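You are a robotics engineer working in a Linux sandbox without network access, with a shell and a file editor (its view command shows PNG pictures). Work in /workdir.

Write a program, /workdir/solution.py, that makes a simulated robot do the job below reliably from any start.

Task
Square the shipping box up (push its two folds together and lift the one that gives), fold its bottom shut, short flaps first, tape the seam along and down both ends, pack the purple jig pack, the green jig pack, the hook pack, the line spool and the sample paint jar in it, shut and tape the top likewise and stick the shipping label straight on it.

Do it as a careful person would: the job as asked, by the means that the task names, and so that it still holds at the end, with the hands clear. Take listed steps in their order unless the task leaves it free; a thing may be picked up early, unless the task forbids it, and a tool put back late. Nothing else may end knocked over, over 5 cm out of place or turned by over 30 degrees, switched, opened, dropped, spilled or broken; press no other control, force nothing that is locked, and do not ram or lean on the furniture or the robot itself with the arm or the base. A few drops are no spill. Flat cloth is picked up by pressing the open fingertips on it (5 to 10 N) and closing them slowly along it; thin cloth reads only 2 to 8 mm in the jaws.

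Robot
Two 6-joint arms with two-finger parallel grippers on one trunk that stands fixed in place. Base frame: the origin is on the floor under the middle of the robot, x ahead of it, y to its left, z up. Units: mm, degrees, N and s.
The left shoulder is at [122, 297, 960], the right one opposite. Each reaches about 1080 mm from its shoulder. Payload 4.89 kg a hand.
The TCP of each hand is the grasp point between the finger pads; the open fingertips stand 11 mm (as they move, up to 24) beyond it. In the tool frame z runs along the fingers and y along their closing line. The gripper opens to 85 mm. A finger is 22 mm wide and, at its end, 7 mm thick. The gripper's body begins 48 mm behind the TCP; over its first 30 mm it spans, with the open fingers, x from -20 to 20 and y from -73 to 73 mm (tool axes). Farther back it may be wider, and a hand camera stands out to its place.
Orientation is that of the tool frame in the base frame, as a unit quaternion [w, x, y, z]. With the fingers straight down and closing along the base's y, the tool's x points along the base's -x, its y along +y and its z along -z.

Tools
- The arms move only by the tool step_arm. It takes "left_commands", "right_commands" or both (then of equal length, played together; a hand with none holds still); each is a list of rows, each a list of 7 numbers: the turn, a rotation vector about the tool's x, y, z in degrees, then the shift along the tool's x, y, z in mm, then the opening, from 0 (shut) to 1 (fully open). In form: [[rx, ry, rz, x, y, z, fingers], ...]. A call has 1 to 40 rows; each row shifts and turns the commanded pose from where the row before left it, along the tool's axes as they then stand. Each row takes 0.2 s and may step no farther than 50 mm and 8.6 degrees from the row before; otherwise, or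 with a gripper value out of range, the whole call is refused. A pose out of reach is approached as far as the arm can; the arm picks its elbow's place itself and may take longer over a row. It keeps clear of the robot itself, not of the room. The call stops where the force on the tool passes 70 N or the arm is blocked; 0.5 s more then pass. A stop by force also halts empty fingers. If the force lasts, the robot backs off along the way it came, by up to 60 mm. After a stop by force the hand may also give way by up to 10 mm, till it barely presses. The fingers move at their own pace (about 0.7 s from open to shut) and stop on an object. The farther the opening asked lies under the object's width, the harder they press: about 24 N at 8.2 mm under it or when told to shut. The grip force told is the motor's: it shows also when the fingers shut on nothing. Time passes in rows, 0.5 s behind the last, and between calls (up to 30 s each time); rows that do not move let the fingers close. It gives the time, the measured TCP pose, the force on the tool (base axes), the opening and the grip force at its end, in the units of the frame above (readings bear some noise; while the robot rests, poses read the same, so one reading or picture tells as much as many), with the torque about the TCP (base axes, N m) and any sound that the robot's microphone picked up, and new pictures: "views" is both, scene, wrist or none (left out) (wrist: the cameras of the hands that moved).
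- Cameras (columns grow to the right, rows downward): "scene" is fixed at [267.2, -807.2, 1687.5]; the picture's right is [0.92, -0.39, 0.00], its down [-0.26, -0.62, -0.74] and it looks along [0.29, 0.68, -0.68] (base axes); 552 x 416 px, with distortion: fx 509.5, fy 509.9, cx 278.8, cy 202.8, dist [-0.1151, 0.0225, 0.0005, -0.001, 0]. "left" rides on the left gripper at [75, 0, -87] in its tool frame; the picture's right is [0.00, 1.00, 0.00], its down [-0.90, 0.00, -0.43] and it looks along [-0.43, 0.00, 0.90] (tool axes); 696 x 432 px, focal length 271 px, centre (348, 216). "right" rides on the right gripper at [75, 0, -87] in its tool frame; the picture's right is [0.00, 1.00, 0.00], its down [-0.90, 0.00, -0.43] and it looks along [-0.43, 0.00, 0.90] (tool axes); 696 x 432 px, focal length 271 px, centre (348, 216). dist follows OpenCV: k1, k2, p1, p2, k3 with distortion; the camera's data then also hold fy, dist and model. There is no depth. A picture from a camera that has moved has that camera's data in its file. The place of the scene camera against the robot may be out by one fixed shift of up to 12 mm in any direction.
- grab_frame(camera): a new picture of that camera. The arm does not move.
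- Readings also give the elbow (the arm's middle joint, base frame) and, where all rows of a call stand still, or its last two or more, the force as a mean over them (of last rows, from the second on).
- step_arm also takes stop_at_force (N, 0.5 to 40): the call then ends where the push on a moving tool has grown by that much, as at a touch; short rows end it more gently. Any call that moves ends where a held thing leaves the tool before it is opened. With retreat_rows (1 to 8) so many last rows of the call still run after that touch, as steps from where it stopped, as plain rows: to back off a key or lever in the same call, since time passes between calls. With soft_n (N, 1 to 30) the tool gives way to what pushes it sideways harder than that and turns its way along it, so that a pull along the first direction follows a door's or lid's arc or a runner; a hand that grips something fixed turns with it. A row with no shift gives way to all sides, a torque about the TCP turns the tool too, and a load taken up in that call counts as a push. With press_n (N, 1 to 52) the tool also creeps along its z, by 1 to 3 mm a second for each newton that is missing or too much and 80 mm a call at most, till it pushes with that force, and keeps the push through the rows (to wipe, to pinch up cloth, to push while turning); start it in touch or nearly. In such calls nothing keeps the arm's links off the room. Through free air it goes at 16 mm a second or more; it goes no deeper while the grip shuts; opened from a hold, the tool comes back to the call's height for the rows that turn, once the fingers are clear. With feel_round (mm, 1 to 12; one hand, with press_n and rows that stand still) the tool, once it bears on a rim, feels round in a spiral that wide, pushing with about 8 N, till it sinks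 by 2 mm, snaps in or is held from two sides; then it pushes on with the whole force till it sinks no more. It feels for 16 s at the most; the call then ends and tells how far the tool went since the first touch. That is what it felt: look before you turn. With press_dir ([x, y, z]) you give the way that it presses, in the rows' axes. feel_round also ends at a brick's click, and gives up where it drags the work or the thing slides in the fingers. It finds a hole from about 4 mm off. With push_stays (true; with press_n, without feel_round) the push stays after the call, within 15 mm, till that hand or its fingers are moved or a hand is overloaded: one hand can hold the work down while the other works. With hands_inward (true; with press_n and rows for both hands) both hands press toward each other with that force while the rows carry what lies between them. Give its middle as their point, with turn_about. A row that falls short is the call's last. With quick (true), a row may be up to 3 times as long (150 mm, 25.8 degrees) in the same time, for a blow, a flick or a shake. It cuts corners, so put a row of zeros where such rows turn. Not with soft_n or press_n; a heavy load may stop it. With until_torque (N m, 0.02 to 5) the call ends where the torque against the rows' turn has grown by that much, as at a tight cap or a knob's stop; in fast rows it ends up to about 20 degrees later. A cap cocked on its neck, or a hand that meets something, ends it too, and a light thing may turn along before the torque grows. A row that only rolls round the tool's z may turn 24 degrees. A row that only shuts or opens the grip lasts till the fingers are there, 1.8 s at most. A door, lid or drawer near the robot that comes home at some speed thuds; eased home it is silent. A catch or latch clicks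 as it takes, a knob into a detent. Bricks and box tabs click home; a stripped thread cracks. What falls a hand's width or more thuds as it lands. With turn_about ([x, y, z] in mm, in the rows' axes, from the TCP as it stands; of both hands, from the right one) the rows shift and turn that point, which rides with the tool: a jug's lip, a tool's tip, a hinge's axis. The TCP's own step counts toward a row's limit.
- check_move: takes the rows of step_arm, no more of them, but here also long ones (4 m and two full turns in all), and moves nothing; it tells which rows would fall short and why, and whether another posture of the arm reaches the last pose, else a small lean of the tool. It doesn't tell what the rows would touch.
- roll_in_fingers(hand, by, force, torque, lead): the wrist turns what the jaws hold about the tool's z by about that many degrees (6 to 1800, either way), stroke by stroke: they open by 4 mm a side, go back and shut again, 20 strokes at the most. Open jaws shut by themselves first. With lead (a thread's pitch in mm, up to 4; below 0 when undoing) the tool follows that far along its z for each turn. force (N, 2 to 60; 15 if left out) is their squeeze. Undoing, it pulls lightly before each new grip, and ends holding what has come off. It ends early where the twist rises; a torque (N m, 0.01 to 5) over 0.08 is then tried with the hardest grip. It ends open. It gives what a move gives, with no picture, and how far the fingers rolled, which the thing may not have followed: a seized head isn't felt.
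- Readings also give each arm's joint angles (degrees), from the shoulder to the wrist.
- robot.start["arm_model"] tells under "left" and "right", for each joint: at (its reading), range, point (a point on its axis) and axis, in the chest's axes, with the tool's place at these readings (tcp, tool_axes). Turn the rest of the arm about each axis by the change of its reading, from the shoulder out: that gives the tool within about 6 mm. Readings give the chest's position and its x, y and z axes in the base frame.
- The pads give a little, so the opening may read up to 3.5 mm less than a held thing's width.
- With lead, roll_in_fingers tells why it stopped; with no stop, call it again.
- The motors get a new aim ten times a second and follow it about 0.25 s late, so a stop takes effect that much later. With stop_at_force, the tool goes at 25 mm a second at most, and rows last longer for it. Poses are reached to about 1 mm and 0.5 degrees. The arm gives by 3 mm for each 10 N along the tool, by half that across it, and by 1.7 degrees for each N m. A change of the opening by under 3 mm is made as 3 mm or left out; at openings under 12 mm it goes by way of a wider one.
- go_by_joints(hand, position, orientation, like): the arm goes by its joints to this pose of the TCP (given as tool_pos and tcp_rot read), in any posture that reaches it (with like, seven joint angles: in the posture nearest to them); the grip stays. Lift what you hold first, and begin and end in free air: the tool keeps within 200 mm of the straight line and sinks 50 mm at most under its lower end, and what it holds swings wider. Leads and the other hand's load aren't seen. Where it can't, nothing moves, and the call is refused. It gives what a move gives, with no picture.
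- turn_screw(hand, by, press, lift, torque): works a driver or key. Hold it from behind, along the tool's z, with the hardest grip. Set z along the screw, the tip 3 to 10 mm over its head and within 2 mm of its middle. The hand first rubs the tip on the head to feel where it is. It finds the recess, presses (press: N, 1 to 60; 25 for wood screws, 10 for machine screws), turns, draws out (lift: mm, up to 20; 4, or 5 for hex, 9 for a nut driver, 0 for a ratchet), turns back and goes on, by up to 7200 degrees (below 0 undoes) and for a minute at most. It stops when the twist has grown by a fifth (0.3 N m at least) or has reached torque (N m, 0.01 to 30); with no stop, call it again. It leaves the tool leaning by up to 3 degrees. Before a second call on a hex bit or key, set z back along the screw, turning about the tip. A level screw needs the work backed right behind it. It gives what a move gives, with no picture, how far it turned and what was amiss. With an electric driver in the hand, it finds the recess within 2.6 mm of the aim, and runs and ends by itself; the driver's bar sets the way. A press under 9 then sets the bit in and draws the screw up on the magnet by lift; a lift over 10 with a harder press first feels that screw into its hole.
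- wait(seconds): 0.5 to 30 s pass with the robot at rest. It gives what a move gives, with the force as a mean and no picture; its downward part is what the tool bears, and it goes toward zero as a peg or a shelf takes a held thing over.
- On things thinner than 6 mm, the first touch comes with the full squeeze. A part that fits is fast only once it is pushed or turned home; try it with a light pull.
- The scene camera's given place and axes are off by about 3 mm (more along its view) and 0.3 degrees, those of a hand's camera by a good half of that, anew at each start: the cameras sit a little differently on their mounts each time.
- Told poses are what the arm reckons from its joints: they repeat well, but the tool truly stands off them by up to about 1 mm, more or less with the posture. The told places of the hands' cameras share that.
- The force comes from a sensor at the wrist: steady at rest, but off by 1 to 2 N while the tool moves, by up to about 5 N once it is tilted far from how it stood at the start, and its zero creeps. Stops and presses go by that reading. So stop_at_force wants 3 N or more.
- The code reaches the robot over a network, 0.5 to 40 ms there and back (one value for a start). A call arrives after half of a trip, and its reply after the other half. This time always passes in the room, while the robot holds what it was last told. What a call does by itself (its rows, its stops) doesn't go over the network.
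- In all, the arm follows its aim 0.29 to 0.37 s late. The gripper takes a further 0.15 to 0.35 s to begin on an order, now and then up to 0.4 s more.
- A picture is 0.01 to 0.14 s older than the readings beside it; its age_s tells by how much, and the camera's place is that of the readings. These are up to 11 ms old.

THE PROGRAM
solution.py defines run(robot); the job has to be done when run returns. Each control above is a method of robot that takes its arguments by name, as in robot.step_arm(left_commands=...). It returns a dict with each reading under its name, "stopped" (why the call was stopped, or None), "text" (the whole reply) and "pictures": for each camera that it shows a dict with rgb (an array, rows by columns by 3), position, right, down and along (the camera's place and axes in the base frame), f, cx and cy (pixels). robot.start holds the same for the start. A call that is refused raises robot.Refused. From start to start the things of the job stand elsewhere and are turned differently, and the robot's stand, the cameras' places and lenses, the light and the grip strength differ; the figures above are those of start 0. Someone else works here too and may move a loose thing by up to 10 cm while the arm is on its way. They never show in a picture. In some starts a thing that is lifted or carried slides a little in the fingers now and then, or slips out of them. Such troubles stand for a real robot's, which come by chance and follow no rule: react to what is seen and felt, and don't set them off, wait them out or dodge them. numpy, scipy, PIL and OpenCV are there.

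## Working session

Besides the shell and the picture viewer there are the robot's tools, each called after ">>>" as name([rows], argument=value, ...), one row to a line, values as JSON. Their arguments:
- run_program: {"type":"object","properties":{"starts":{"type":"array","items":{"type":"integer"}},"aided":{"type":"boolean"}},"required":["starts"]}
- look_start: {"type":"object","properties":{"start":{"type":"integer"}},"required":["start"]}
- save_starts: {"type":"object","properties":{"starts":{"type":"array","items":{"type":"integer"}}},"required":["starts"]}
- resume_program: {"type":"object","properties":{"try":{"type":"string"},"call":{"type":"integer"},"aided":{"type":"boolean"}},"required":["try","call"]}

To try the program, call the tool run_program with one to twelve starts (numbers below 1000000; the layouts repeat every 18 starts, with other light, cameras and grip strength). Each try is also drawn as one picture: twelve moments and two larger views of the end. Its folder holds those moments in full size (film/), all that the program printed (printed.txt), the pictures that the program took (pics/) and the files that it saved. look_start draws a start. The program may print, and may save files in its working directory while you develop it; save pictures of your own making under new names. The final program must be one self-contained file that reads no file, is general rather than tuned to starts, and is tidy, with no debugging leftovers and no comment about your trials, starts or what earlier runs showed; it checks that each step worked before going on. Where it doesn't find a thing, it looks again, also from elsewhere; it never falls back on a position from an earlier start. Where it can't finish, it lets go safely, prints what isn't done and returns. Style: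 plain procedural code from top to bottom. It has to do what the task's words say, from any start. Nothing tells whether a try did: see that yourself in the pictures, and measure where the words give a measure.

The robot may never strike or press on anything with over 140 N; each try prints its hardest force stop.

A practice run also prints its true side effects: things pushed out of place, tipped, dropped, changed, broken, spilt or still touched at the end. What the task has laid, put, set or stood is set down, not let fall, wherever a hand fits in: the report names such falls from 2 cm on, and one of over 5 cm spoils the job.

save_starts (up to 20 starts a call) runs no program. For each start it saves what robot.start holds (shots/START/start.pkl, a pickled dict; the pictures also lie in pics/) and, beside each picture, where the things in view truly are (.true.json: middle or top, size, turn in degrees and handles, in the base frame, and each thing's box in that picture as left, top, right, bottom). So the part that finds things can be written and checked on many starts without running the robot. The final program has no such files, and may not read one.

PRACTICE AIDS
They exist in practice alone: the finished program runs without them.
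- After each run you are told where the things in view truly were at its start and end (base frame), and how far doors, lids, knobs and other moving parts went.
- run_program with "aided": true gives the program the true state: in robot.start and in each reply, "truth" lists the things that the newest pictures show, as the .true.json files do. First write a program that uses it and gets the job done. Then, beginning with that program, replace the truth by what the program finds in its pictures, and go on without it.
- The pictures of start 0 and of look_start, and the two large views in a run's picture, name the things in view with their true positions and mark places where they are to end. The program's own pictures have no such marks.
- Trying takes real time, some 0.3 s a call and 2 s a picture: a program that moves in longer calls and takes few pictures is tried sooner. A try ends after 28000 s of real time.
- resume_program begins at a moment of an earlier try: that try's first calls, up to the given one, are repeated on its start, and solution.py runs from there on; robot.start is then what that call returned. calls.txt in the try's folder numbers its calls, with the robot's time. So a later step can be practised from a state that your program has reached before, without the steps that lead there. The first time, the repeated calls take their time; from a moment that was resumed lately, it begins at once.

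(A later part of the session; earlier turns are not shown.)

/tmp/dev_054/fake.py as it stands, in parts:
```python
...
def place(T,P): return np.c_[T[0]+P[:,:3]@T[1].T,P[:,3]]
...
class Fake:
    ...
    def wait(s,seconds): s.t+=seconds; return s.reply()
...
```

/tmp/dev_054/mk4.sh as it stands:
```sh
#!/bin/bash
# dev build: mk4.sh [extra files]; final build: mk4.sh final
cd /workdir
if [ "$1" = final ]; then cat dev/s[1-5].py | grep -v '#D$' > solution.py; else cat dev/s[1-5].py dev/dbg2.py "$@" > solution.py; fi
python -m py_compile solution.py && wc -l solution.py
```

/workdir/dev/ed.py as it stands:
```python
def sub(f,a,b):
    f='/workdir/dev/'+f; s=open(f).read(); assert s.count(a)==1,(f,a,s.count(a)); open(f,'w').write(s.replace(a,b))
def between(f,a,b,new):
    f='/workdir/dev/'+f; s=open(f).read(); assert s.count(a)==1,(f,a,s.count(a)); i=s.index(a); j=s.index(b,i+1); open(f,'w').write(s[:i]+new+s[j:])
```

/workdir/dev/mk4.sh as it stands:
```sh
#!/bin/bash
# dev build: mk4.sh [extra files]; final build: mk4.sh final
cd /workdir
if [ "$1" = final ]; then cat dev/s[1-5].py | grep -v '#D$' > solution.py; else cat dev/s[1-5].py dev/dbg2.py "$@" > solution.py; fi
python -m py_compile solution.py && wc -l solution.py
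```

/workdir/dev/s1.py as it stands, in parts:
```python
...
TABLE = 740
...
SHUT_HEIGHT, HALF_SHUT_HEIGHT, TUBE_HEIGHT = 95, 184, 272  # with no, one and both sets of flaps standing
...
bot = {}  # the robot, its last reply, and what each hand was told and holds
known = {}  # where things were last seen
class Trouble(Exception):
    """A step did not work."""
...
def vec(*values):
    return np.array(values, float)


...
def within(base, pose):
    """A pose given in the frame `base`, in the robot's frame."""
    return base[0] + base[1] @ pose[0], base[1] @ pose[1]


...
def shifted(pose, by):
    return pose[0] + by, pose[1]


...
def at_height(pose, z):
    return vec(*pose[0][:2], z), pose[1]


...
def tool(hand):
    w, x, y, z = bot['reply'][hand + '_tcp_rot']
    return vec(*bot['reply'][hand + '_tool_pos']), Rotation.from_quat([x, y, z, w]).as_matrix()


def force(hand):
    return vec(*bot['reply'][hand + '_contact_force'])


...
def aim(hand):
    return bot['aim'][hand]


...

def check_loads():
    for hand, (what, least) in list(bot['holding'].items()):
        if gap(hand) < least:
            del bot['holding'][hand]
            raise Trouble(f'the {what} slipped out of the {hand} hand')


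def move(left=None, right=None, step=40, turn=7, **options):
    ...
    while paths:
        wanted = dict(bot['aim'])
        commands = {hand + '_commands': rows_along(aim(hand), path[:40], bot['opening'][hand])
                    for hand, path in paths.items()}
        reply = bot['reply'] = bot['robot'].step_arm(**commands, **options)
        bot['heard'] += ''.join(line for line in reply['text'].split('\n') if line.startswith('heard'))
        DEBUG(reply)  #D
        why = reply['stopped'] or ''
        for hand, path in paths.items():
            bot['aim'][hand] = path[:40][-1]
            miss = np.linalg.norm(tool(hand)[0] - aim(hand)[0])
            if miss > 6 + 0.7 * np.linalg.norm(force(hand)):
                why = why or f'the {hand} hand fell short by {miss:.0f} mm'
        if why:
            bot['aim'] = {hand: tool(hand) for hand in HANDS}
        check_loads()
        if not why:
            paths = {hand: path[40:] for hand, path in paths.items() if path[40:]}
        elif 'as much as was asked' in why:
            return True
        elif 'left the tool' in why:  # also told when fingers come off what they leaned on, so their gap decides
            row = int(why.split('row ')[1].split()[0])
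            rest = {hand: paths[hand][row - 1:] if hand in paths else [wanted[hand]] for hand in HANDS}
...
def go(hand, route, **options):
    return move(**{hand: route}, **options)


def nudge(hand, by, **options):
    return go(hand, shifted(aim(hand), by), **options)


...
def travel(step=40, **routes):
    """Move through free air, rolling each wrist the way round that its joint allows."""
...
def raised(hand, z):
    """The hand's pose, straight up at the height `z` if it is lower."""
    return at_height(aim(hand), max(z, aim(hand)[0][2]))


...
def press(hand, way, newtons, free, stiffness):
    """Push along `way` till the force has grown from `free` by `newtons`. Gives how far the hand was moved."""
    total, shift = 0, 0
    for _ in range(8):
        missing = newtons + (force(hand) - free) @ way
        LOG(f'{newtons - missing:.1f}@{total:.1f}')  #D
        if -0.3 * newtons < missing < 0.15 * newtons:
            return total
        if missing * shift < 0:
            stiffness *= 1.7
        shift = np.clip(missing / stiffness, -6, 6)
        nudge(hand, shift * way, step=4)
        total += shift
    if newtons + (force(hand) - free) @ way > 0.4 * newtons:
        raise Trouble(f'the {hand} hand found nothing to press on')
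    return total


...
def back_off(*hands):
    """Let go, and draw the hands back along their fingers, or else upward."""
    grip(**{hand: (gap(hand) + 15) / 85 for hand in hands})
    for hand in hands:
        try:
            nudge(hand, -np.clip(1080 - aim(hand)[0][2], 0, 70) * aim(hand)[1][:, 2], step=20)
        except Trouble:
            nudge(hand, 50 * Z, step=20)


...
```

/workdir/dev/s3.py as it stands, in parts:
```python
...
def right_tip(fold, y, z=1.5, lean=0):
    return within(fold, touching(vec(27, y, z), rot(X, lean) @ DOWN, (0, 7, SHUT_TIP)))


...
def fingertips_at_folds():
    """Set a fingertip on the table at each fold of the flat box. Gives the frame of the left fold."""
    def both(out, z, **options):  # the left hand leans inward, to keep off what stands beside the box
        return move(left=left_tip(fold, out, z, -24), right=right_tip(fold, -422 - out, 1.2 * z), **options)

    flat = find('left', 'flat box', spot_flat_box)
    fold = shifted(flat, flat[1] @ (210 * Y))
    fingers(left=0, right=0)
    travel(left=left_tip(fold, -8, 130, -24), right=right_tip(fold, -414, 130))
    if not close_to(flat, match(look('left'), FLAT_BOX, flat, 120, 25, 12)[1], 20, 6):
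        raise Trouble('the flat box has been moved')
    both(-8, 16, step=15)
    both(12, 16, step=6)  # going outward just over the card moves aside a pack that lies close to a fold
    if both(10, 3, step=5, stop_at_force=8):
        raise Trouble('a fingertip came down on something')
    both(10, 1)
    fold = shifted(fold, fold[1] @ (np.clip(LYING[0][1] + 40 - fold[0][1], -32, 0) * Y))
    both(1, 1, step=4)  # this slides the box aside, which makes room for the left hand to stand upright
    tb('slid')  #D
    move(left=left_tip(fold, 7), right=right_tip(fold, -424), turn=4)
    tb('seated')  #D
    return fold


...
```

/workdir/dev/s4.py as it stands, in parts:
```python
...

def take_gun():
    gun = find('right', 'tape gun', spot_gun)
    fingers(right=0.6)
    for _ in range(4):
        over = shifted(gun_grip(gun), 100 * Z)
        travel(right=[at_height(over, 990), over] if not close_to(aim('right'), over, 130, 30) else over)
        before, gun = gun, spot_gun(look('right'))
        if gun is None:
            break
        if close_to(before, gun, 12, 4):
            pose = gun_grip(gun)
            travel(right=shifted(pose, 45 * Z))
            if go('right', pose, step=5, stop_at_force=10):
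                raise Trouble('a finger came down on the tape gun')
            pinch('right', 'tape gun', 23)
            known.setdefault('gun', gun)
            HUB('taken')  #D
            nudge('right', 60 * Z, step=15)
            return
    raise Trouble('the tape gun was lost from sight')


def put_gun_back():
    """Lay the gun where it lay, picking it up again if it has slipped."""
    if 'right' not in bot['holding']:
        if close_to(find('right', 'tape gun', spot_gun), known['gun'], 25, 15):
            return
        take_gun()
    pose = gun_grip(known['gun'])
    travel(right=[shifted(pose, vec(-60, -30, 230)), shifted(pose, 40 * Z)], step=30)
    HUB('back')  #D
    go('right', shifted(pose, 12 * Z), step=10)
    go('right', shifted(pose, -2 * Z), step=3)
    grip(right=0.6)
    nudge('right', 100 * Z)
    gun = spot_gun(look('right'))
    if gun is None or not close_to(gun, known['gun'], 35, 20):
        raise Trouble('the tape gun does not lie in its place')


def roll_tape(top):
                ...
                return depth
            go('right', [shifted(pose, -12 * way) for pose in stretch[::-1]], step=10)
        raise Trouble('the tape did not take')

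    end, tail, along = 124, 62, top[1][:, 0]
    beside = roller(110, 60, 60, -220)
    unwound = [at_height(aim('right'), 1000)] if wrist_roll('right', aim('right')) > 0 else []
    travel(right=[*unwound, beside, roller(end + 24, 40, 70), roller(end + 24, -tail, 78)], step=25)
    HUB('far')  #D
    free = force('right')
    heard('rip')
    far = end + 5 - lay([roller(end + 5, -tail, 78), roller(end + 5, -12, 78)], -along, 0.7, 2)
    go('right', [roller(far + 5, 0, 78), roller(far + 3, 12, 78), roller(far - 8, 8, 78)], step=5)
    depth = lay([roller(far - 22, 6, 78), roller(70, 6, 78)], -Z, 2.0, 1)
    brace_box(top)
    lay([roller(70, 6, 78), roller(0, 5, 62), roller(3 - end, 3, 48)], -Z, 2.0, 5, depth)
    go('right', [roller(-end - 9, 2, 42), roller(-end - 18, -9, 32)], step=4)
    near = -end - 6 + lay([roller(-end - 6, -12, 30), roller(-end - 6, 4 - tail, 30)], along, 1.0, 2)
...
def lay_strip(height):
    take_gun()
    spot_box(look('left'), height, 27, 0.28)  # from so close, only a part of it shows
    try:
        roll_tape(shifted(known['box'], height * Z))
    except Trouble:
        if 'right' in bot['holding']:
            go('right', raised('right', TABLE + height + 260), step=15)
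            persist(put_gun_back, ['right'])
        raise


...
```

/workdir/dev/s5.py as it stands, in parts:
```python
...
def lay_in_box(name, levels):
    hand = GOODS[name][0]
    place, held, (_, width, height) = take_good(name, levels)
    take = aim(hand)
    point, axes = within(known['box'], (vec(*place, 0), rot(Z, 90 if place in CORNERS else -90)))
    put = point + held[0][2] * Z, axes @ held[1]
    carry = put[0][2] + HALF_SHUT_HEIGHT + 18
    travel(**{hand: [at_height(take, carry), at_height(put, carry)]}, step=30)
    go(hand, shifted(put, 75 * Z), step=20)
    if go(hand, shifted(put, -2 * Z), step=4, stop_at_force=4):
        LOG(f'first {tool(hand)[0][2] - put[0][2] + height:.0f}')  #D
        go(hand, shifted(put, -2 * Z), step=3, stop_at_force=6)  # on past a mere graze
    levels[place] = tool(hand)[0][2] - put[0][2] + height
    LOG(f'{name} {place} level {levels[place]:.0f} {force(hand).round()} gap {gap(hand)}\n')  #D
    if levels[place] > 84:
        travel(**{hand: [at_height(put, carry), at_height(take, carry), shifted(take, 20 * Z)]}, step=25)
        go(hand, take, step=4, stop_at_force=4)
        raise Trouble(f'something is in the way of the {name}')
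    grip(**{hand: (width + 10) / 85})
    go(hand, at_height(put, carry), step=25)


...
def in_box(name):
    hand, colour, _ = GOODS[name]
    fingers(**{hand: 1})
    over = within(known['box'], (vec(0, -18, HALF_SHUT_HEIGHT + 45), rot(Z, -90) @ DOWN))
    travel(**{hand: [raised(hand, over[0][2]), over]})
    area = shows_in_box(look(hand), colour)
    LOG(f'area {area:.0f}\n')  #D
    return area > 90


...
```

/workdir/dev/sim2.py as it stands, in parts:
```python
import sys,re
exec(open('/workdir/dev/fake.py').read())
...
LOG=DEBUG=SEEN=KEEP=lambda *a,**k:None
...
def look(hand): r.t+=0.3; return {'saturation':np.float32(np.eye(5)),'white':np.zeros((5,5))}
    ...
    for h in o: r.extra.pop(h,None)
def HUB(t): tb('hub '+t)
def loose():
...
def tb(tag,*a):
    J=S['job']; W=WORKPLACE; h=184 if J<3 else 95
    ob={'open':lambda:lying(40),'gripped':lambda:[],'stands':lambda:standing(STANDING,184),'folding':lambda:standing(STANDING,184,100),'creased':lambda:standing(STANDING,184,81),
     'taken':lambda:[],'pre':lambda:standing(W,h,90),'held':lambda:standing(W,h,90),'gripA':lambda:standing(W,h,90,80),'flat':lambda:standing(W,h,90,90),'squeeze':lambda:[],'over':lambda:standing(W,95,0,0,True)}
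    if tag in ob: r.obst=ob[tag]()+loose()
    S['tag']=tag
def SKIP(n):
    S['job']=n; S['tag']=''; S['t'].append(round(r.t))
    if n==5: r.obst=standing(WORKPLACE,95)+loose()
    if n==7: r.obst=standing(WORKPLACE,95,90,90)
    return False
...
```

```bash
cd /workdir; cat runs/06[457]*/log.txt | grep -o '@-\?[0-9.]* [a-z]' | tr -d '@a-z' | sort -n | (head -3; tail -8) | tr '\n' ' '; cat runs/06[457]*/log.txt | grep -o '@-\?[0-9.]* [a-z]' | tr -d '@a-z' | sort -n | tail -8 | tr '\n' ' '
cat > /tmp/e.py <<'E'
exec(open('dev/ed.py').read())
sub('s1.py','''        for hand, path in paths.items():
            bot['aim'][hand] = path[:40][-1]
            miss = np.linalg.norm(tool(hand)[0] - aim(hand)[0])
            if miss > 6 + 0.7 * np.linalg.norm(force(hand)):
                why = why or f'the {hand} hand fell short by {miss:.0f} mm'
        if why:
''','''        bot['aim'].update({hand: path[:40][-1] for hand, path in paths.items()})
        if not why and not all(map(arrived, paths)):
            bot['reply'] = bot['robot'].wait(seconds=1)
            LOG('LAG\\n')  #D
            why = '' if all(map(arrived, paths)) else 'a hand fell short of its aim'
        if why:
''')
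sub('s1.py','''def check_loads():''','''def arrived(hand):
    return np.linalg.norm(tool(hand)[0] - aim(hand)[0]) < 6 + 0.7 * np.linalg.norm(force(hand))


def check_loads():''')
sub('s1.py',"""        if missing * shift < 0:
""","""        if total > 21:
            break
        if missing * shift < 0:
""")
sub('s1.py',"nudge(hand, 50 * Z, step=20)","nudge(hand, vec(-40, 0, 40), step=20)")
sub('s1.py',"or else upward.","or else up and toward the robot.")
sub('s3.py',"right=right_tip(fold, -414, 130))","right=right_tip(fold, -414, 95))")
sub('s4.py','''def take_gun():''','''def hub_mask():
    """Where the red hub of the gripped gun shows, in the upper part of the hand's picture."""
    red = look('right')['red']
    return red[:len(red) * 2 // 5]


def gun_has_slid():
    kept = (hub_mask() & known['hub']).sum()
    LOG(f'seat {kept / known["hub"].sum():.2f}\\n')  #D
    return kept < 0.8 * known['hub'].sum()


def take_gun():''')
sub('s4.py',"""            HUB('taken')  #D
            nudge('right', 60 * Z, step=15)
            return
""","""            known['hub'] = hub_mask()
            nudge('right', 60 * Z, step=15)
            if gun_has_slid():
                go('right', pose, step=4)
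                raise Trouble('the tape gun slid in the fingers')
            return
""")
sub('s4.py',"""    HUB('far')  #D
""","""    if gun_has_slid():
        raise Trouble('the tape gun slid in the fingers')
""")
sub('s4.py',"    HUB('back')  #D\n    go('right', shifted(pose, 12 * Z), step=10)\n","    gun_has_slid()  #D\n    go('right', shifted(pose, 12 * Z), step=6)\n")
sub('s4.py',"go('right', raised('right', TABLE + height + 260), step=15)","go('right', [shifted(aim('right'), vec(0, aside, 115)) for aside in (0, -200)], step=25)")
sub('s5.py',"""    carry = put[0][2] + HALF_SHUT_HEIGHT + 18
    travel(**{hand: [at_height(take, carry), at_height(put, carry)]}, step=30)
    go(hand, shifted(put, 75 * Z), step=20)
""","""    inside = shifted(put, 85 * Z)
    outside = shifted(put, known['box'][1] @ vec(-max(0, place[0]), 0, HALF_SHUT_HEIGHT + 24))
    lifted = at_height(take, outside[0][2])
    travel(**{hand: [lifted, outside]}, step=30)
    go(hand, inside, step=20)
""")
sub('s5.py',"travel(**{hand: [at_height(put, carry), at_height(take, carry), shifted(take, 20 * Z)]}, step=25)","travel(**{hand: [raised(hand, inside[0][2]), outside, lifted, shifted(take, 20 * Z)]}, step=25)")
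sub('s5.py',"go(hand, at_height(put, carry), step=25)","go(hand, [inside, outside], step=25)")
sub('s5.py',"over = within(known['box'], (vec(0, -18, HALF_SHUT_HEIGHT + 45)","over = within(known['box'], (vec(-10, -18, HALF_SHUT_HEIGHT + 45)")
sub('sim2.py',"def HUB(t): tb('hub '+t)","""def hub_mask(): return 0
def gun_has_slid(): return False
FAIL=os.environ.get('FAIL')
if FAIL:
    def heard(s):
        S['h']=S.get('h',0)+1
        if S['h']%100==int(FAIL)%100 and S['job'] not in S.setdefault('f',[]): S['f'].append(S['job']); raise Trouble('made up')
        return 9""")
sub('sim2.py',"import sys,re","import sys,re,os")
sub('sim2.py',"S['job']=n; S['tag']=''","S['job']=n; S['h']=0; S['tag']=''")
E
python /tmp/e.py; grep -n "def wait" -A3 dev/fake.py; (python dev/sim2.py 0 1 12 13 14 2>&1 | grep -v "^The box" | cut -c1-150 > /tmp/o1) & (for f in 1 3 5; do echo FAIL $f; FAIL=$f python dev/sim2.py 0 14 16 2>&1 | grep -A3 "lay_strip\|put_gun\|Trying\|Stopped" | grep -v "^The box\|^--\|^[0-9]* \[" | cut -c1-150; done > /tmp/o2); wait; cat /tmp/o1 /tmp/o2
```

```text
-2.9  -2.8  -2.4  10.1  10.4  10.4  10.6  10.7  11.0  11.7  13.0  64:    def wait(s,seconds): s.t+=seconds; return s.reply()
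65-    def grab_frame(s,camera): return s.reply()
0 [0, 82, 144, 234, 269, 420, 461, 551] 631 261
1 [0, 83, 145, 235, 270, 425, 465, 555] 635 261
12 [0, 82, 144, 234, 269, 427, 467, 557] 637 262
13 [0, 82, 144, 235, 270, 426, 467, 557] 636 261
slide purple [ 66. -21.  45.]
14 [0, 82, 144, 241, 276, 438, 479, 575] 655 265
0:open_tube:go('right', [under_wall(LYING, 36, 250), shifted(u
      obr {0: 6, 1: 6, 12: 6, 13: 6, 14: 6}
0:take_short_flap:travel(**{hand: [shifted(before, 70 * Z), before]}
      ah {0: 39, 1: 39, 12: 39, 13: 39, 14: 39}
2:brace_box:nudge('left', 45 * Z)
      ah {0: 34, 1: 34, 12: 34, 13: 34, 14: 34}
2:roll_tape:go('right', roller(-end - 45, 4 - tail, 55), step=
      obr {0: -4, 1: -4, 12: -4, 13: -4, 14: -4}
5:fold_short_flaps:move(left=[on_far_flap(top, min(a, 25 + a / 2)) fo
      obr {0: 7, 1: 7, 12: 7, 13: 7, 14: 7}
5:fold_short_flaps:go('left', [on_far_flap(top, a) for a in steps(71,
      obr {0: 7, 1: 7, 12: 7, 13: 7, 14: 7}
6:brace_box:nudge('left', 45 * Z)
      ah {0: 34, 1: 34, 12: 34, 13: 34, 14: 34}
6:roll_tape:go('right', roller(-end - 45, 4 - tail, 55), step=
      obr {0: -4, 1: -4, 12: -4, 13: -4, 14: -4}
7:stick_label:travel(right=[shifted(hold(60), vec(0, -120, 60)),
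      obr {0: 5, 1: 5, 12: 5, 13: 5, 14: 5}
FAIL 1
Trying again, as made up.
Trying again, as made up.
Trying again, as made up.
slide purple [ 66. -21.  45.]
Trying again, as made up.
Trying again, as made up.
Trying again, as made up.
0:open_tube:go('right', [under_wall(LYING, 36, 250), shifted(u
FAIL 3
Trying again, as made up.
Trying again, as made up.
Trying again, as made up.
slide purple [ 66. -21.  45.]
Trying again, as made up.
Trying again, as made up.
Trying again, as made up.
0:open_tube:go('right', [under_wall(LYING, 36, 250), shifted(u
FAIL 5
Trying again, as made up.
Trying again, as made up.
Trying again, as made up.
slide purple [ 66. -21.  45.]
Trying again, as made up.
Trying again, as made up.
Trying again, as made up.
0:open_tube:go('right', [under_wall(LYING, 36, 250), shifted(u
```

```bash
cd /workdir; cp dev/s[1-5].py dev/bak/; dev/mk4.sh
```

```text
1311 solution.py
```

>>> run_program(starts=[555,552,559,560,564,565,568,574], aided=false)

```text
start 555: the program ran to its end; ended at 850 s after 379 calls; force stops 0; side effects: none; picture: runs/069_start555/film.png
truly, at the start (base frame, mm): jig pack middle [814.0, 663.0, 754.0], turned 130.0 degrees; shipping box inside top [734.0, 240.0, 833.0], turned -90.0 degrees; jig pack middle [762.0, 518.0, 754.0], turned -29.0 degrees; hook pack middle [683.0, -123.0, 752.0], turned 14.0 degrees; line spool middle [722.0, -227.0, 752.0], turned 152.0 degrees; sample paint jar middle [676.0, 637.0, 767.0], turned -134.0 degrees; shipping label middle [898.0, 456.0, 815.0], turned -100.0 degrees; shipping box back bottom flap middle [683.0, 60.0, 752.0], turned to 0.0 degrees (shut 90.0, open 0.0); shipping box back wall middle [774.0, 60.0, 752.0], turned to 178.0 degrees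 (shut 90.0, open 0.0); shipping box back top flap middle [865.0, 60.0, 752.0], turned to 0.0 degrees (shut 90.0, open 0.0); shipping box front bottom flap middle [683.0, 240.0, 742.0], turned to 0.0 degrees (shut 90.0, open 0.0); shipping box left bottom flap middle [687.0, 270.0, 749.0], turned to 0.0 degrees (shut 90.0, open 0.0)
truly, at the end (base frame, mm): shipping box middle [730.0, 32.0, 787.0], turned 168.0 degrees; shipping label middle [735.0, 82.0, 835.0], turned -102.0 degrees; shipping box front top flap middle [739.0, 76.0, 833.0], turned to 90.1 degrees (shut 90.0, open 0.0); shipping box back wall middle [763.0, 213.0, 787.0], turned to 92.1 degrees (shut 90.0, open 0.0); shipping box back top flap middle [753.0, 168.0, 833.0], turned to 90.1 degrees (shut 90.0, open 0.0); label feeder middle [915.0, 453.0, 777.0], turned -100.0 degrees; shipping box right top flap middle [672.0, 140.0, 829.0], turned to 89.9 degrees (shut 90.0, open 0.0)
truly, parts that move: shipping box back bottom flap turns from 90 (shut) to 0 (open) degrees: 0 at the start, -0.2 to 90.3 on the way, 90 at the end; shipping box back wall turns from 90 (shut) to 0 (open) degrees: 178 at the start, 46.9 to 178 on the way, 92.1 at the end; shipping box back top flap turns from 90 (shut) to 0 (open) degrees: 0 at the start, -1.1 to 90.3 on the way, 90.1 at the end; shipping box front bottom flap turns from 90 (shut) to 0 (open) degrees: 0 at the start, -3.9 to 90.3 on the way, 90 at the end; shipping box left bottom flap turns from 90 (shut) to 0 (open) degrees: 0 at the start, -0.7 to 136.2 on the way, 89.7 at the end; shipping box left wall turns from 90 (shut) to 0 (open) degrees: 2 at the start, 2 to 133.1 on the way, 87.9 at the end; shipping box left top flap turns from 90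 (shut) to 0 (open) degrees: 0 at the start, 0 to 91.4 on the way, 89.9 at the end; shipping box front top flap turns from 90 (shut) to 0 (open) degrees: 0 at the start, 0 to 90.2 on the way, 90.1 at the end
263s Trying again, as a hand fell short of its aim.
458s Trying again, as the right hand missed the hook pack.
640s Trying again, as the tape gun slipped out of the right hand.
736s Trying again, as the tape gun slipped out of the right hand.
850s The box is packed, taped and labelled.

start 552: the program ran to its end; ended at 744 s after 333 calls; force stops 0; side effects: none; picture: runs/069_start552/film.png
truly, at the start (base frame, mm): shipping box middle [824.0, 290.0, 742.0], turned -90.0 degrees; jig pack middle [781.0, 545.0, 754.0], turned 3.0 degrees; shipping box inside top [784.0, 290.0, 833.0], turned -90.0 degrees; jig pack middle [714.0, 460.0, 754.0], turned 1.0 degrees; hook pack middle [716.0, -120.0, 752.0], turned -93.0 degrees; line spool middle [756.0, -245.0, 752.0], turned 71.0 degrees; sample paint jar middle [787.0, 657.0, 767.0], turned -110.0 degrees; shipping label middle [942.0, 517.0, 815.0], turned -76.0 degrees; shipping box right bottom flap middle [737.0, 80.0, 745.0], turned to -0.0 degrees (shut 90.0, open 0.0); shipping box back bottom flap middle [733.0, 110.0, 752.0], turned to 0.0 degrees (shut 90.0, open 0.0); shipping box left bottom flap middle [737.0, 320.0, 749.0], turned to 0.0 degrees (shut 90.0, open 0.0); shipping box front bottom flap middle [733.0, 290.0, 742.0], turned to 0.0 degrees (shut 90.0, open 0.0); shipping box back wall middle [824.0, 110.0, 752.0], turned to 178.0 degrees (shut 90.0, open 0.0); shipping box left wall middle [824.0, 320.0, 749.0], turned to 2.0 degrees (shut 90.0, open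 0.0)
truly, at the end (base frame, mm): shipping box middle [734.0, 28.0, 787.0], turned 169.0 degrees; shipping label middle [737.0, 78.0, 835.0], turned -101.0 degrees; shipping box front top flap middle [743.0, 73.0, 833.0], turned to 90.2 degrees (shut 90.0, open 0.0); shipping box right top flap middle [675.0, 136.0, 829.0], turned to 89.9 degrees (shut 90.0, open 0.0); shipping box back wall middle [764.0, 210.0, 787.0], turned to 92.1 degrees (shut 90.0, open 0.0); shipping box back top flap middle [755.0, 165.0, 833.0], turned to 90.2 degrees (shut 90.0, open 0.0)
truly, parts that move: shipping box right bottom flap turns from 90 (shut) to 0 (open) degrees: -0 at the start, -0 to 92.4 on the way, 89.7 at the end; shipping box back bottom flap turns from 90 (shut) to 0 (open) degrees: 0 at the start, 0 to 90.3 on the way, 90 at the end; shipping box left bottom flap turns from 90 (shut) to 0 (open) degrees: 0 at the start, -0.3 to 135.9 on the way, 89.7 at the end; shipping box front bottom flap turns from 90 (shut) to 0 (open) degrees: 0 at the start, -4 to 90.3 on the way, 90 at the end; shipping box back wall turns from 90 (shut) to 0 (open) degrees: 178 at the start, 46.6 to 178 on the way, 92.1 at the end; shipping box left wall turns from 90 (shut) to 0 (open) degrees: 2 at the start, 2 to 133.4 on the way, 87.9 at the end; shipping box left top flap turns from 90 (shut) to 0 (open) degrees: 0 at the start, 0 to 90.8 on the way, 89.9 at the end; shipping box front top flap turns from 90 (shut) to 0 (open) degrees: 0 at the start, -0.3 to 90.3 on the way, 90.2 at the end
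744s The box is packed, taped and labelled.

start 559: the program ran to its end; ended at 763 s after 336 calls; force stops 0; side effects: none; picture: runs/069_start559/film.png
truly, at the start (base frame, mm): shipping box middle [824.0, 290.0, 742.0], turned -90.0 degrees; jig pack middle [730.0, 520.0, 754.0], turned -19.0 degrees; shipping box inside top [784.0, 290.0, 833.0], turned -90.0 degrees; jig pack middle [847.0, 668.0, 754.0], turned -112.0 degrees; hook pack middle [715.0, -82.0, 752.0], turned -61.0 degrees; line spool middle [676.0, -223.0, 752.0], turned 5.0 degrees; sample paint jar middle [751.0, 643.0, 767.0], turned 153.0 degrees; shipping label middle [907.0, 498.0, 815.0], turned -87.0 degrees; shipping box back bottom flap middle [733.0, 110.0, 752.0], turned to 0.0 degrees (shut 90.0, open 0.0); shipping box right bottom flap middle [737.0, 80.0, 745.0], turned to -0.0 degrees (shut 90.0, open 0.0); shipping box back wall middle [824.0, 110.0, 752.0], turned to 178.0 degrees (shut 90.0, open 0.0); shipping box front bottom flap middle [733.0, 290.0, 742.0], turned to 0.0 degrees (shut 90.0, open 0.0)
truly, at the end (base frame, mm): shipping box middle [733.0, 32.0, 787.0], turned 169.0 degrees; shipping label middle [736.0, 81.0, 835.0], turned -101.0 degrees; shipping box front top flap middle [742.0, 77.0, 833.0], turned to 90.1 degrees (shut 90.0, open 0.0); shipping box back wall middle [762.0, 213.0, 787.0], turned to 92.1 degrees (shut 90.0, open 0.0); shipping box back top flap middle [753.0, 169.0, 833.0], turned to 90.1 degrees (shut 90.0, open 0.0); shipping box right top flap middle [673.0, 139.0, 829.0], turned to 89.9 degrees (shut 90.0, open 0.0); label feeder middle [925.0, 499.0, 777.0], turned -87.0 degrees
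truly, parts that move: shipping box back bottom flap turns from 90 (shut) to 0 (open) degrees: 0 at the start, -0.1 to 90.3 on the way, 90 at the end; shipping box right bottom flap turns from 90 (shut) to 0 (open) degrees: -0 at the start, -0 to 92.3 on the way, 89.7 at the end; shipping box back wall turns from 90 (shut) to 0 (open) degrees: 178 at the start, 47.1 to 178 on the way, 92.1 at the end; shipping box front bottom flap turns from 90 (shut) to 0 (open) degrees: 0 at the start, -4.4 to 90.3 on the way, 90 at the end; shipping box left bottom flap turns from 90 (shut) to 0 (open) degrees: 0 at the start, -0.1 to 135 on the way, 89.7 at the end; shipping box left wall turns from 90 (shut) to 0 (open) degrees: 2 at the start, 2 to 132.9 on the way, 87.9 at the end; shipping box left top flap turns from 90 (shut) to 0 (open) degrees: 0 at the start, 0 to 90.8 on the way, 89.9 at the end; shipping box front top flap turns from 90 (shut) to 0 (open) degrees: 0 at the start, 0 to 90.3 on the way, 90.1 at the end
763s The box is packed, taped and labelled.

start 560: the program ran to its end; ended at 646 s after 250 calls; force stops 0; side effects: none; picture: runs/069_start560/film.png
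truly, at the start (base frame, mm): shipping box middle [774.0, 240.0, 742.0], turned -90.0 degrees; jig pack middle [678.0, 467.0, 754.0], turned 28.0 degrees; shipping box inside top [734.0, 240.0, 833.0], turned -90.0 degrees; jig pack middle [813.0, 642.0, 754.0], turned 81.0 degrees; hook pack middle [719.0, -104.0, 752.0], turned 116.0 degrees; line spool middle [735.0, -250.0, 752.0], turned -3.0 degrees; sample paint jar middle [702.0, 561.0, 767.0], turned -33.0 degrees; shipping label middle [830.0, 459.0, 815.0], turned -102.0 degrees; shipping box back bottom flap middle [683.0, 60.0, 752.0], turned to 0.0 degrees (shut 90.0, open 0.0); shipping box back wall middle [774.0, 60.0, 752.0], turned to 178.0 degrees (shut 90.0, open 0.0); shipping box left bottom flap middle [687.0, 270.0, 749.0], turned to 0.0 degrees (shut 90.0, open 0.0); label feeder middle [848.0, 455.0, 777.0], turned -102.0 degrees; shipping box front bottom flap middle [683.0, 240.0, 742.0], turned to 0.0 degrees (shut 90.0, open 0.0); shipping box left wall middle [774.0, 270.0, 749.0], turned to 2.0 degrees (shut 90.0, open 0.0); shipping box back top flap middle [865.0, 60.0, 752.0], turned to 0.0 degrees (shut 90.0, open 0.0); shipping box left top flap middle [861.0, 270.0, 749.0], turned to 0.0 degrees (shut 90.0, open 0.0)
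truly, at the end (base frame, mm): shipping box middle [711.0, 34.0, 876.0], turned -14.0 degrees; jig pack middle [678.0, 467.0, 754.0], turned 28.0 degrees; shipping box inside top [734.0, 123.0, 916.0], turned -14.0 degrees; jig pack middle [813.0, 642.0, 754.0], turned 81.0 degrees; sample paint jar middle [702.0, 561.0, 767.0], turned -33.0 degrees; shipping label middle [830.0, 459.0, 815.0], turned -102.0 degrees; shipping box back bottom flap middle [751.0, 166.0, 922.0], turned to 90.1 degrees (shut 90.0, open 0.0); shipping box back wall middle [763.0, 210.0, 876.0], turned to 92.1 degrees (shut 90.0, open 0.0); shipping box left bottom flap middle [663.0, 139.0, 918.0], turned to 89.9 degrees (shut 90.0, open 0.0); red tape gun middle [960.0, -186.0, 769.0], turned -8.0 degrees; shipping box right bottom flap middle [811.0, 105.0, 918.0], turned to 89.9 degrees (shut 90.0, open 0.0); shipping box front bottom flap middle [722.0, 78.0, 922.0], turned to 90.2 degrees (shut 90.0, open 0.0); shipping box left wall middle [619.0, 152.0, 876.0], turned to 87.9 degrees (shut 90.0, open 0.0); shipping box back top flap middle [762.0, 209.0, 785.0], turned to 1.2 degrees (shut 90.0, open 0.0); shipping box right wall middle [855.0, 92.0, 876.0], turned to 87.9 degrees (shut 90.0, open 0.0); shipping box left top flap middle [619.0, 152.0, 789.0], turned to 0.0 degrees (shut 90.0, open 0.0)
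truly, parts that move: shipping box back bottom flap turns from 90 (shut) to 0 (open) degrees: 0 at the start, 0 to 90.3 on the way, 90.1 at the end; shipping box back wall turns from 90 (shut) to 0 (open) degrees: 178 at the start, 46.1 to 178 on the way, 92.1 at the end; shipping box left bottom flap turns from 90 (shut) to 0 (open) degrees: 0 at the start, -0.7 to 133 on the way, 89.9 at the end; shipping box front bottom flap turns from 90 (shut) to 0 (open) degrees: 0 at the start, -3.4 to 90.3 on the way, 90.2 at the end; shipping box left wall turns from 90 (shut) to 0 (open) degrees: 2 at the start, 2 to 133.9 on the way, 87.9 at the end; shipping box back top flap turns from 90 (shut) to 0 (open) degrees: 0 at the start, -0.2 to 1.2 on the way, 1.2 at the end; shipping box left top flap turns from 90 (shut) to 0 (open) degrees: 0 at the start, 0 to 0 on the way, 0 at the end; shipping box front top flap turns from 90 (shut) to 0 (open) degrees: 0 at the start, 0 to 1.4 on the way, 1.3 at the end
269s Trying again, as the right hand found nothing to press on.
392s Trying again, as the tape did not take.
512s Trying again, as the tape did not take.
640s Stopped, as the tape did not take. Not done: taping the bottom, turning the box over, packing, shutting the top, taping the top, labelling.
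646s The hands could not be drawn back, as a hand fell short of its aim.

start 564: the program ran to its end; ended at 767 s after 336 calls; force stops 0; side effects: none; picture: runs/069_start564/film.png
truly, at the start (base frame, mm): jig pack middle [761.0, 519.0, 754.0], turned 166.0 degrees; shipping box inside top [734.0, 290.0, 833.0], turned -90.0 degrees; jig pack middle [736.0, 642.0, 754.0], turned 42.0 degrees; hook pack middle [687.0, -49.0, 752.0], turned 62.0 degrees; line spool middle [697.0, -269.0, 752.0], turned -88.0 degrees; sample paint jar middle [641.0, 705.0, 767.0], turned 82.0 degrees; shipping label middle [922.0, 509.0, 815.0], turned -93.0 degrees; shipping box back bottom flap middle [683.0, 110.0, 752.0], turned to 0.0 degrees (shut 90.0, open 0.0); shipping box back wall middle [774.0, 110.0, 752.0], turned to 178.0 degrees (shut 90.0, open 0.0); shipping box front bottom flap middle [683.0, 290.0, 742.0], turned to 0.0 degrees (shut 90.0, open 0.0); shipping box left bottom flap middle [687.0, 320.0, 749.0], turned to 0.0 degrees (shut 90.0, open 0.0); shipping box back top flap middle [865.0, 110.0, 752.0], turned to 0.0 degrees (shut 90.0, open 0.0)
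truly, at the end (base frame, mm): shipping box middle [734.0, 31.0, 787.0], turned 168.0 degrees; shipping label middle [737.0, 79.0, 835.0], turned -101.0 degrees; shipping box front top flap middle [743.0, 75.0, 833.0], turned to 90.2 degrees (shut 90.0, open 0.0); shipping box back wall middle [765.0, 212.0, 787.0], turned to 92.0 degrees (shut 90.0, open 0.0); shipping box back top flap middle [756.0, 167.0, 833.0], turned to 90.1 degrees (shut 90.0, open 0.0); shipping box right top flap middle [675.0, 138.0, 829.0], turned to 89.9 degrees (shut 90.0, open 0.0)
truly, parts that move: shipping box back bottom flap turns from 90 (shut) to 0 (open) degrees: 0 at the start, -0.2 to 90.3 on the way, 90 at the end; shipping box back wall turns from 90 (shut) to 0 (open) degrees: 178 at the start, 46.8 to 178 on the way, 92 at the end; shipping box front bottom flap turns from 90 (shut) to 0 (open) degrees: 0 at the start, -4.2 to 90.3 on the way, 90 at the end; shipping box left bottom flap turns from 90 (shut) to 0 (open) degrees: 0 at the start, -0.3 to 134.7 on the way, 89.7 at the end; shipping box back top flap turns from 90 (shut) to 0 (open) degrees: 0 at the start, -0.4 to 90.3 on the way, 90.1 at the end; shipping box left wall turns from 90 (shut) to 0 (open) degrees: 2 at the start, 2 to 133.2 on the way, 88 at the end; shipping box left top flap turns from 90 (shut) to 0 (open) degrees: 0 at the start, 0 to 90.5 on the way, 89.9 at the end; shipping box front top flap turns from 90 (shut) to 0 (open) degrees: 0 at the start, 0 to 90.3 on the way, 90.2 at the end
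767s The box is packed, taped and labelled.

start 565: the program ran to its end; ended at 750 s after 333 calls; force stops 0; side effects: none; picture: runs/069_start565/film.png
truly, at the start (base frame, mm): shipping box middle [824.0, 240.0, 742.0], turned -90.0 degrees; jig pack middle [775.0, 557.0, 754.0], turned 19.0 degrees; shipping box inside top [784.0, 240.0, 833.0], turned -90.0 degrees; jig pack middle [775.0, 453.0, 754.0], turned -9.0 degrees; hook pack middle [734.0, -102.0, 752.0], turned -10.0 degrees; line spool middle [711.0, -179.0, 752.0], turned -164.0 degrees; sample paint jar middle [853.0, 691.0, 767.0], turned -116.0 degrees; shipping label middle [915.0, 456.0, 815.0], turned -91.0 degrees; shipping box back bottom flap middle [733.0, 60.0, 752.0], turned to 0.0 degrees (shut 90.0, open 0.0); shipping box right bottom flap middle [737.0, 30.0, 745.0], turned to -0.0 degrees (shut 90.0, open 0.0); shipping box back wall middle [824.0, 60.0, 752.0], turned to 178.0 degrees (shut 90.0, open 0.0); shipping box left bottom flap middle [737.0, 270.0, 749.0], turned to 0.0 degrees (shut 90.0, open 0.0)
truly, at the end (base frame, mm): shipping box middle [734.0, 35.0, 787.0], turned 168.0 degrees; shipping label middle [738.0, 85.0, 835.0], turned -103.0 degrees; shipping box front top flap middle [743.0, 80.0, 833.0], turned to 90.1 degrees (shut 90.0, open 0.0); shipping box back top flap middle [756.0, 172.0, 833.0], turned to 90.1 degrees (shut 90.0, open 0.0); shipping box back wall middle [765.0, 217.0, 787.0], turned to 92.1 degrees (shut 90.0, open 0.0); shipping box right top flap middle [675.0, 143.0, 829.0], turned to 89.9 degrees (shut 90.0, open 0.0)
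truly, parts that move: shipping box back bottom flap turns from 90 (shut) to 0 (open) degrees: 0 at the start, -0.1 to 90.3 on the way, 90 at the end; shipping box right bottom flap turns from 90 (shut) to 0 (open) degrees: -0 at the start, -0 to 92.5 on the way, 89.7 at the end; shipping box back wall turns from 90 (shut) to 0 (open) degrees: 178 at the start, 46.2 to 178 on the way, 92.1 at the end; shipping box left bottom flap turns from 90 (shut) to 0 (open) degrees: 0 at the start, -0.4 to 135.1 on the way, 89.7 at the end; shipping box left wall turns from 90 (shut) to 0 (open) degrees: 2 at the start, 2 to 133.8 on the way, 87.9 at the end; shipping box front bottom flap turns from 90 (shut) to 0 (open) degrees: 0 at the start, -3.8 to 90.3 on the way, 90 at the end; shipping box left top flap turns from 90 (shut) to 0 (open) degrees: 0 at the start, 0 to 91 on the way, 89.9 at the end; shipping box front top flap turns from 90 (shut) to 0 (open) degrees: 0 at the start, 0 to 90.3 on the way, 90.1 at the end
750s The box is packed, taped and labelled.

start 568: the program ran to its end; ended at 99 s after 43 calls; force stops 0; side effects: none; picture: runs/069_start568/film.png
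truly, at the start (base frame, mm): jig pack middle [703.0, 550.0, 754.0], turned 163.0 degrees; shipping box inside top [784.0, 240.0, 833.0], turned -90.0 degrees; jig pack middle [729.0, 415.0, 754.0], turned -174.0 degrees; hook pack middle [792.0, -103.0, 752.0], turned 177.0 degrees; line spool middle [708.0, -309.0, 752.0], turned 118.0 degrees; sample paint jar middle [802.0, 652.0, 767.0], turned -165.0 degrees; shipping label middle [843.0, 487.0, 815.0], turned -84.0 degrees; shipping box right bottom flap middle [737.0, 30.0, 745.0], turned to -0.0 degrees (shut 90.0, open 0.0); shipping box back bottom flap middle [733.0, 60.0, 752.0], turned to 0.0 degrees (shut 90.0, open 0.0); label feeder middle [861.0, 489.0, 777.0], turned -84.0 degrees; shipping box back wall middle [824.0, 60.0, 752.0], turned to 178.0 degrees (shut 90.0, open 0.0); shipping box left bottom flap middle [737.0, 270.0, 749.0], turned to 0.0 degrees (shut 90.0, open 0.0)
truly, at the end (base frame, mm): shipping box middle [668.0, 175.0, 876.0], turned -90.0 degrees; jig pack middle [703.0, 550.0, 754.0], turned 163.0 degrees; shipping box inside top [760.0, 174.0, 916.0], turned -90.0 degrees; jig pack middle [729.0, 415.0, 754.0], turned -174.0 degrees; hook pack middle [792.0, -110.0, 752.0], turned 180.0 degrees; line spool middle [708.0, -309.0, 752.0], turned 118.0 degrees; sample paint jar middle [802.0, 652.0, 767.0], turned -165.0 degrees; shipping label middle [843.0, 487.0, 815.0], turned -84.0 degrees; shipping box left bottom flap middle [761.0, 296.0, 964.0], turned to 0.5 degrees (shut 90.0, open 0.0); shipping box right bottom flap middle [759.0, 52.0, 964.0], turned to -0.6 degrees (shut 90.0, open 0.0); shipping box front bottom flap middle [668.0, 175.0, 968.0],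 turned to 0.2 degrees (shut 90.0, open 0.0); shipping box left wall middle [761.0, 296.0, 876.0], turned to 90.2 degrees (shut 90.0, open 0.0); shipping box back bottom flap middle [852.0, 175.0, 968.0], turned to 0.0 degrees (shut 90.0, open 0.0); shipping box right wall middle [759.0, 53.0, 876.0], turned to 90.2 degrees (shut 90.0, open 0.0); shipping box back wall middle [852.0, 175.0, 876.0], turned to 89.8 degrees (shut 90.0, open 0.0); shipping box left top flap middle [760.0, 296.0, 789.0], turned to 0.0 degrees (shut 90.0, open 0.0)
truly, parts that move: shipping box right bottom flap turns from 90 (shut) to 0 (open) degrees: -0 at the start, -0.6 to -0 on the way, -0.6 at the end; shipping box back bottom flap turns from 90 (shut) to 0 (open) degrees: 0 at the start, 0 to 0 on the way, 0 at the end; shipping box back wall turns from 90 (shut) to 0 (open) degrees: 178 at the start, 46.5 to 178 on the way, 89.8 at the end; shipping box left bottom flap turns from 90 (shut) to 0 (open) degrees: 0 at the start, -1.1 to 0.5 on the way, 0.5 at the end; shipping box left wall turns from 90 (shut) to 0 (open) degrees: 2 at the start, 2 to 133.5 on the way, 90.2 at the end; shipping box front bottom flap turns from 90 (shut) to 0 (open) degrees: 0 at the start, 0 to 0.2 on the way, 0.2 at the end; shipping box left top flap turns from 90 (shut) to 0 (open) degrees: 0 at the start, 0 to 0 on the way, 0 at the end; shipping box front top flap turns from 90 (shut) to 0 (open) degrees: 0 at the start, 0 to 1 on the way, 1 at the end
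89s Stopped, as a hand fell short of its aim. Not done: squaring the box, shutting the bottom, taping the bottom, turning the box over, packing, shutting the top, taping the top, labelling.

start 574: the program ran to its end; ended at 756 s after 339 calls; force stops 0; side effects: none; picture: runs/069_start574/film.png
truly, at the start (base frame, mm): jig pack middle [724.0, 552.0, 754.0], turned -6.0 degrees; shipping box inside top [784.0, 240.0, 833.0], turned -90.0 degrees; jig pack middle [740.0, 448.0, 754.0], turned 151.0 degrees; hook pack middle [772.0, -95.0, 752.0], turned 149.0 degrees; line spool middle [724.0, -204.0, 752.0], turned -137.0 degrees; sample paint jar middle [848.0, 606.0, 767.0], turned -177.0 degrees; shipping label middle [882.0, 483.0, 815.0], turned -71.0 degrees; shipping box back bottom flap middle [733.0, 60.0, 752.0], turned to 0.0 degrees (shut 90.0, open 0.0); shipping box right bottom flap middle [737.0, 30.0, 745.0], turned to -0.0 degrees (shut 90.0, open 0.0); shipping box back wall middle [824.0, 60.0, 752.0], turned to 178.0 degrees (shut 90.0, open 0.0)
truly, at the end (base frame, mm): shipping box middle [726.0, 32.0, 787.0], turned 169.0 degrees; shipping label middle [727.0, 82.0, 835.0], turned -101.0 degrees; shipping box front top flap middle [735.0, 77.0, 833.0], turned to 90.1 degrees (shut 90.0, open 0.0); label feeder middle [899.0, 489.0, 777.0], turned -71.0 degrees; shipping box back wall middle [755.0, 213.0, 787.0], turned to 92.1 degrees (shut 90.0, open 0.0); shipping box back top flap middle [746.0, 168.0, 833.0], turned to 90.1 degrees (shut 90.0, open 0.0); shipping box right top flap middle [666.0, 138.0, 829.0], turned to 89.9 degrees (shut 90.0, open 0.0)
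truly, parts that move: shipping box back bottom flap turns from 90 (shut) to 0 (open) degrees: 0 at the start, -0.3 to 90.3 on the way, 90 at the end; shipping box right bottom flap turns from 90 (shut) to 0 (open) degrees: -0 at the start, -0 to 92.2 on the way, 89.7 at the end; shipping box back wall turns from 90 (shut) to 0 (open) degrees: 178 at the start, 46.7 to 178 on the way, 92.1 at the end; shipping box left bottom flap turns from 90 (shut) to 0 (open) degrees: 0 at the start, -0.2 to 134.8 on the way, 89.7 at the end; shipping box left wall turns from 90 (shut) to 0 (open) degrees: 2 at the start, 2 to 133.3 on the way, 87.9 at the end; shipping box front bottom flap turns from 90 (shut) to 0 (open) degrees: 0 at the start, -4.3 to 90.3 on the way, 90 at the end; shipping box left top flap turns from 90 (shut) to 0 (open) degrees: 0 at the start, 0 to 90.6 on the way, 89.9 at the end; shipping box front top flap turns from 90 (shut) to 0 (open) degrees: 0 at the start, 0 to 90.3 on the way, 90.1 at the end
756s The box is packed, taped and labelled.
```

```bash
cd /workdir; cat runs/069_start568/log.txt | cut -c1-260; tail -12 runs/069_start568/calls.txt | tr '\n' '|'; echo; echo; sed -n '/== 2/,$p' runs/069_start560/log.txt | cut -c1-220; echo; grep -B4 -A3 "Trying" runs/069_start555/log.txt | cut -c1-260; grep -c LAG runs/069*/log.txt
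```

```text
== 0 t=0.0 
[ipping box 0.55 [823. 241.] 0]
slid t=15 l[0,4,5]o0 r[0,-1,0]o0 
seated t=17 l[0,-2,2]o0 r[0,1,0]o0 
squeezed t=20 l[-3,31,5]o0 r[2,-29,2]o0 
lifted t=24 l[0,6,4]o0 r[1,-5,-1]o0 
open t=30 l[1,2,0]o0 r[0,1,0]o0 
open t=33 l[0,3,4]o0 r[0,3,0]o0 
gripped t=51 l[-1,-2,0]o4 r[-1,0,2]o4 
both t=80 l[0,-2,0]o4 r[-1,1,6]o4 
down t=86 l[0,4,4]o4 r[1,2,12]o4 
LAG
Stopped, as a hand fell short of its aim. Not done: squaring the box, shutting the bottom, taping the bottom, turning the box over, packing, shutting the top, taping the top, labelling.
stopped t=89 l[0,0,0]o34 r[0,0,0]o34 
  !92.2 left hand out of reach, approached as far as the arm can: row 3 (row 3: joint 3 at its end (1 is at the shoulder); short by 11.0 mm and 0.0 degrees)
LAG
LAG
32 80.3 s step_arm|33 84.8 s step_arm|34 86.0 s step_arm|35 87.9 s step_arm|36 89.4 s wait|37 90.7 s step_arm|38 92.2 s step_arm|39 93.7 s wait|40 94.9 s step_arm|41 96.3 s step_arm|42 97.8 s wait|43 99.1 s step_arm|

== 2 t=167.1 
[d tape gun 0.70 [ 963. -190.] -8]
[d tape gun 0.50 [ 958. -189.] -8]
seat 1.00
[box inside 0.56 [743. 119.] -13]
seat 0.98
2.9@0.0 5.2@6.0 7.9@10.0 rips 1 [ 3. -0. -2.]
7.1@0.0 9.8@4.2 rips 2 [ 4. -1. -2.]
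12.1@0.0 9.2@-2.0 rips 2 [ 1. -0. 10.]
  !218.5 stopped in row 2 (left hand): the held thing left the tool
14.6@0.0 19.7@2.2 brace t=227 l[0,0,21]o46 r[0,1,8]o24 
11.6@0.0 8.6@-1.8 rips 7 [ 0. -0.  5.]
2.9@0.0 3.0@5.1 3.2@10.1 2.8@14.9 2.9@20.1 3.1@25.2 seat 0.96
[d tape gun 0.50 [ 961. -187.] -7]
Trying again, as the right hand found nothing to press on.
[d tape gun 0.70 [ 965. -188.] -7]
[d tape gun 0.50 [ 960. -187.] -7]
seat 1.00
[box inside 0.38 [739. 115.] -13]
seat 0.98
3.1@0.0 5.9@6.0 7.9@9.0 rips 2 [ 4. -0. -1.]
7.7@0.0 rips 1 [ 2. -0. 14.]
13.3@0.0 10.8@-2.6 7.6@-4.0 rips 0 [ 1. -1.  6.]
9.0@0.0 rips 0 [ 1. -1.  6.]
9.0@0.0 10.6@1.5 rips 0 [ 0. -1.  7.]
seat 0.94
[d tape gun 0.50 [ 960. -187.] -7]
Trying again, as the tape did not take.
[d tape gun 0.70 [ 964. -188.] -7]
[d tape gun 0.48 [ 960. -187.] -7]
seat 1.00
[box inside 0.40 [737. 116.] -12]
seat 0.98
4.4@0.0 7.9@5.2 rips 2 [ 4. -0. -1.]
7.0@0.0 rips 1 [ 2.  0. 14.]
13.4@0.0 9.0@-2.7 rips 0 [1. 0. 7.]
11.0@0.0 rips 0 [1. 1. 7.]
10.4@0.0 rips 0 [ 0. -0.  8.]
seat 0.95
[d tape gun 0.51 [ 959. -187.] -7]
Trying again, as the tape did not take.
[d tape gun 0.70 [ 963. -189.] -7]
[d tape gun 0.48 [ 959. -187.] -7]
seat 1.00
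[box inside 0.39 [737. 116.] -13]
seat 0.98
4.0@0.0 7.1@5.7 rips 1 [ 4. -0. -1.]
6.6@0.0 9.7@4.9 rips 2 [ 4. -0. -1.]
7.8@0.0 rips 1 [ 2. -0. 14.]
14.5@0.0 9.0@-3.2 rips 0 [ 1. -1.  7.]
10.8@0.0 rips 0 [ 1. -0.  7.]
10.4@0.0 rips 0 [ 1. -0.  8.]
seat 0.96
[d tape gun 0.49 [ 958. -186.] -7]
Stopped, as the tape did not take. Not done: taping the bottom, turning the box over, packing, shutting the top, taping the top, labelling.
stopped t=640 l[2,1,21]o46 r[-2,1,0]o51 
LAG
The hands could not be drawn back, as a hand fell short of its aim.

taped t=247 l[-1,1,18]o47 r[0,0,-3]o22 
  !247.9 stopped in row 2 (left hand): the held thing left the tool
seat 0.40
LAG
Trying again, as a hand fell short of its aim.
LAG
[d tape gun 0.70 [ 969. -176.] -5]
[d tape gun 0.71 [ 970. -175.] -5]
--
area 642
0.74 0.62 0.48 [hook pack 0.74 [ 684. -123.] 13]
0.74 0.40 0.37 [hook pack 0.74 [ 684. -124.] -167]
area 0
Trying again, as the right hand missed the hook pack.
[box inside 0.63 [747. 127.] -12]
0.70 0.50 0.45 [hook pack 0.70 [ 641. -190.] 15]
0.67 0.39 0.38 [hook pack 0.67 [ 641. -191.] 15]
--
== 6 t=619.9 
[d tape gun 0.72 [ 954. -173.] -4]
[d tape gun 0.52 [ 948. -172.] -4]
  !640.4 stopped in row 4 (right hand): the held thing left the tool
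Trying again, as the tape gun slipped out of the right hand.
[d tape gun 0.67 [ 938. -205.] 17]
[d tape gun 0.49 [ 932. -204.] 17]
seat 1.00
--
cut heard: snap
taped t=730 l[-2,-3,21]o48 r[-1,0,-4]o22 
  !731.2 stopped in row 2 (left hand): the held thing left the tool
  !736.3 stopped in row 17 (right hand): the held thing left the tool / THUD
Trying again, as the tape gun slipped out of the right hand.
[d tape gun 0.72 [ 935. -156.] -2]
[box inside 0.75 [747. 123.] -12]
tape shares [0.85, 1.0, 1.0]
runs/069_start552/log.txt:0
runs/069_start555/log.txt:2
runs/069_start559/log.txt:0
runs/069_start560/log.txt:1
runs/069_start564/log.txt:0
runs/069_start565/log.txt:0
runs/069_start568/log.txt:3
runs/069_start574/log.txt:0
```

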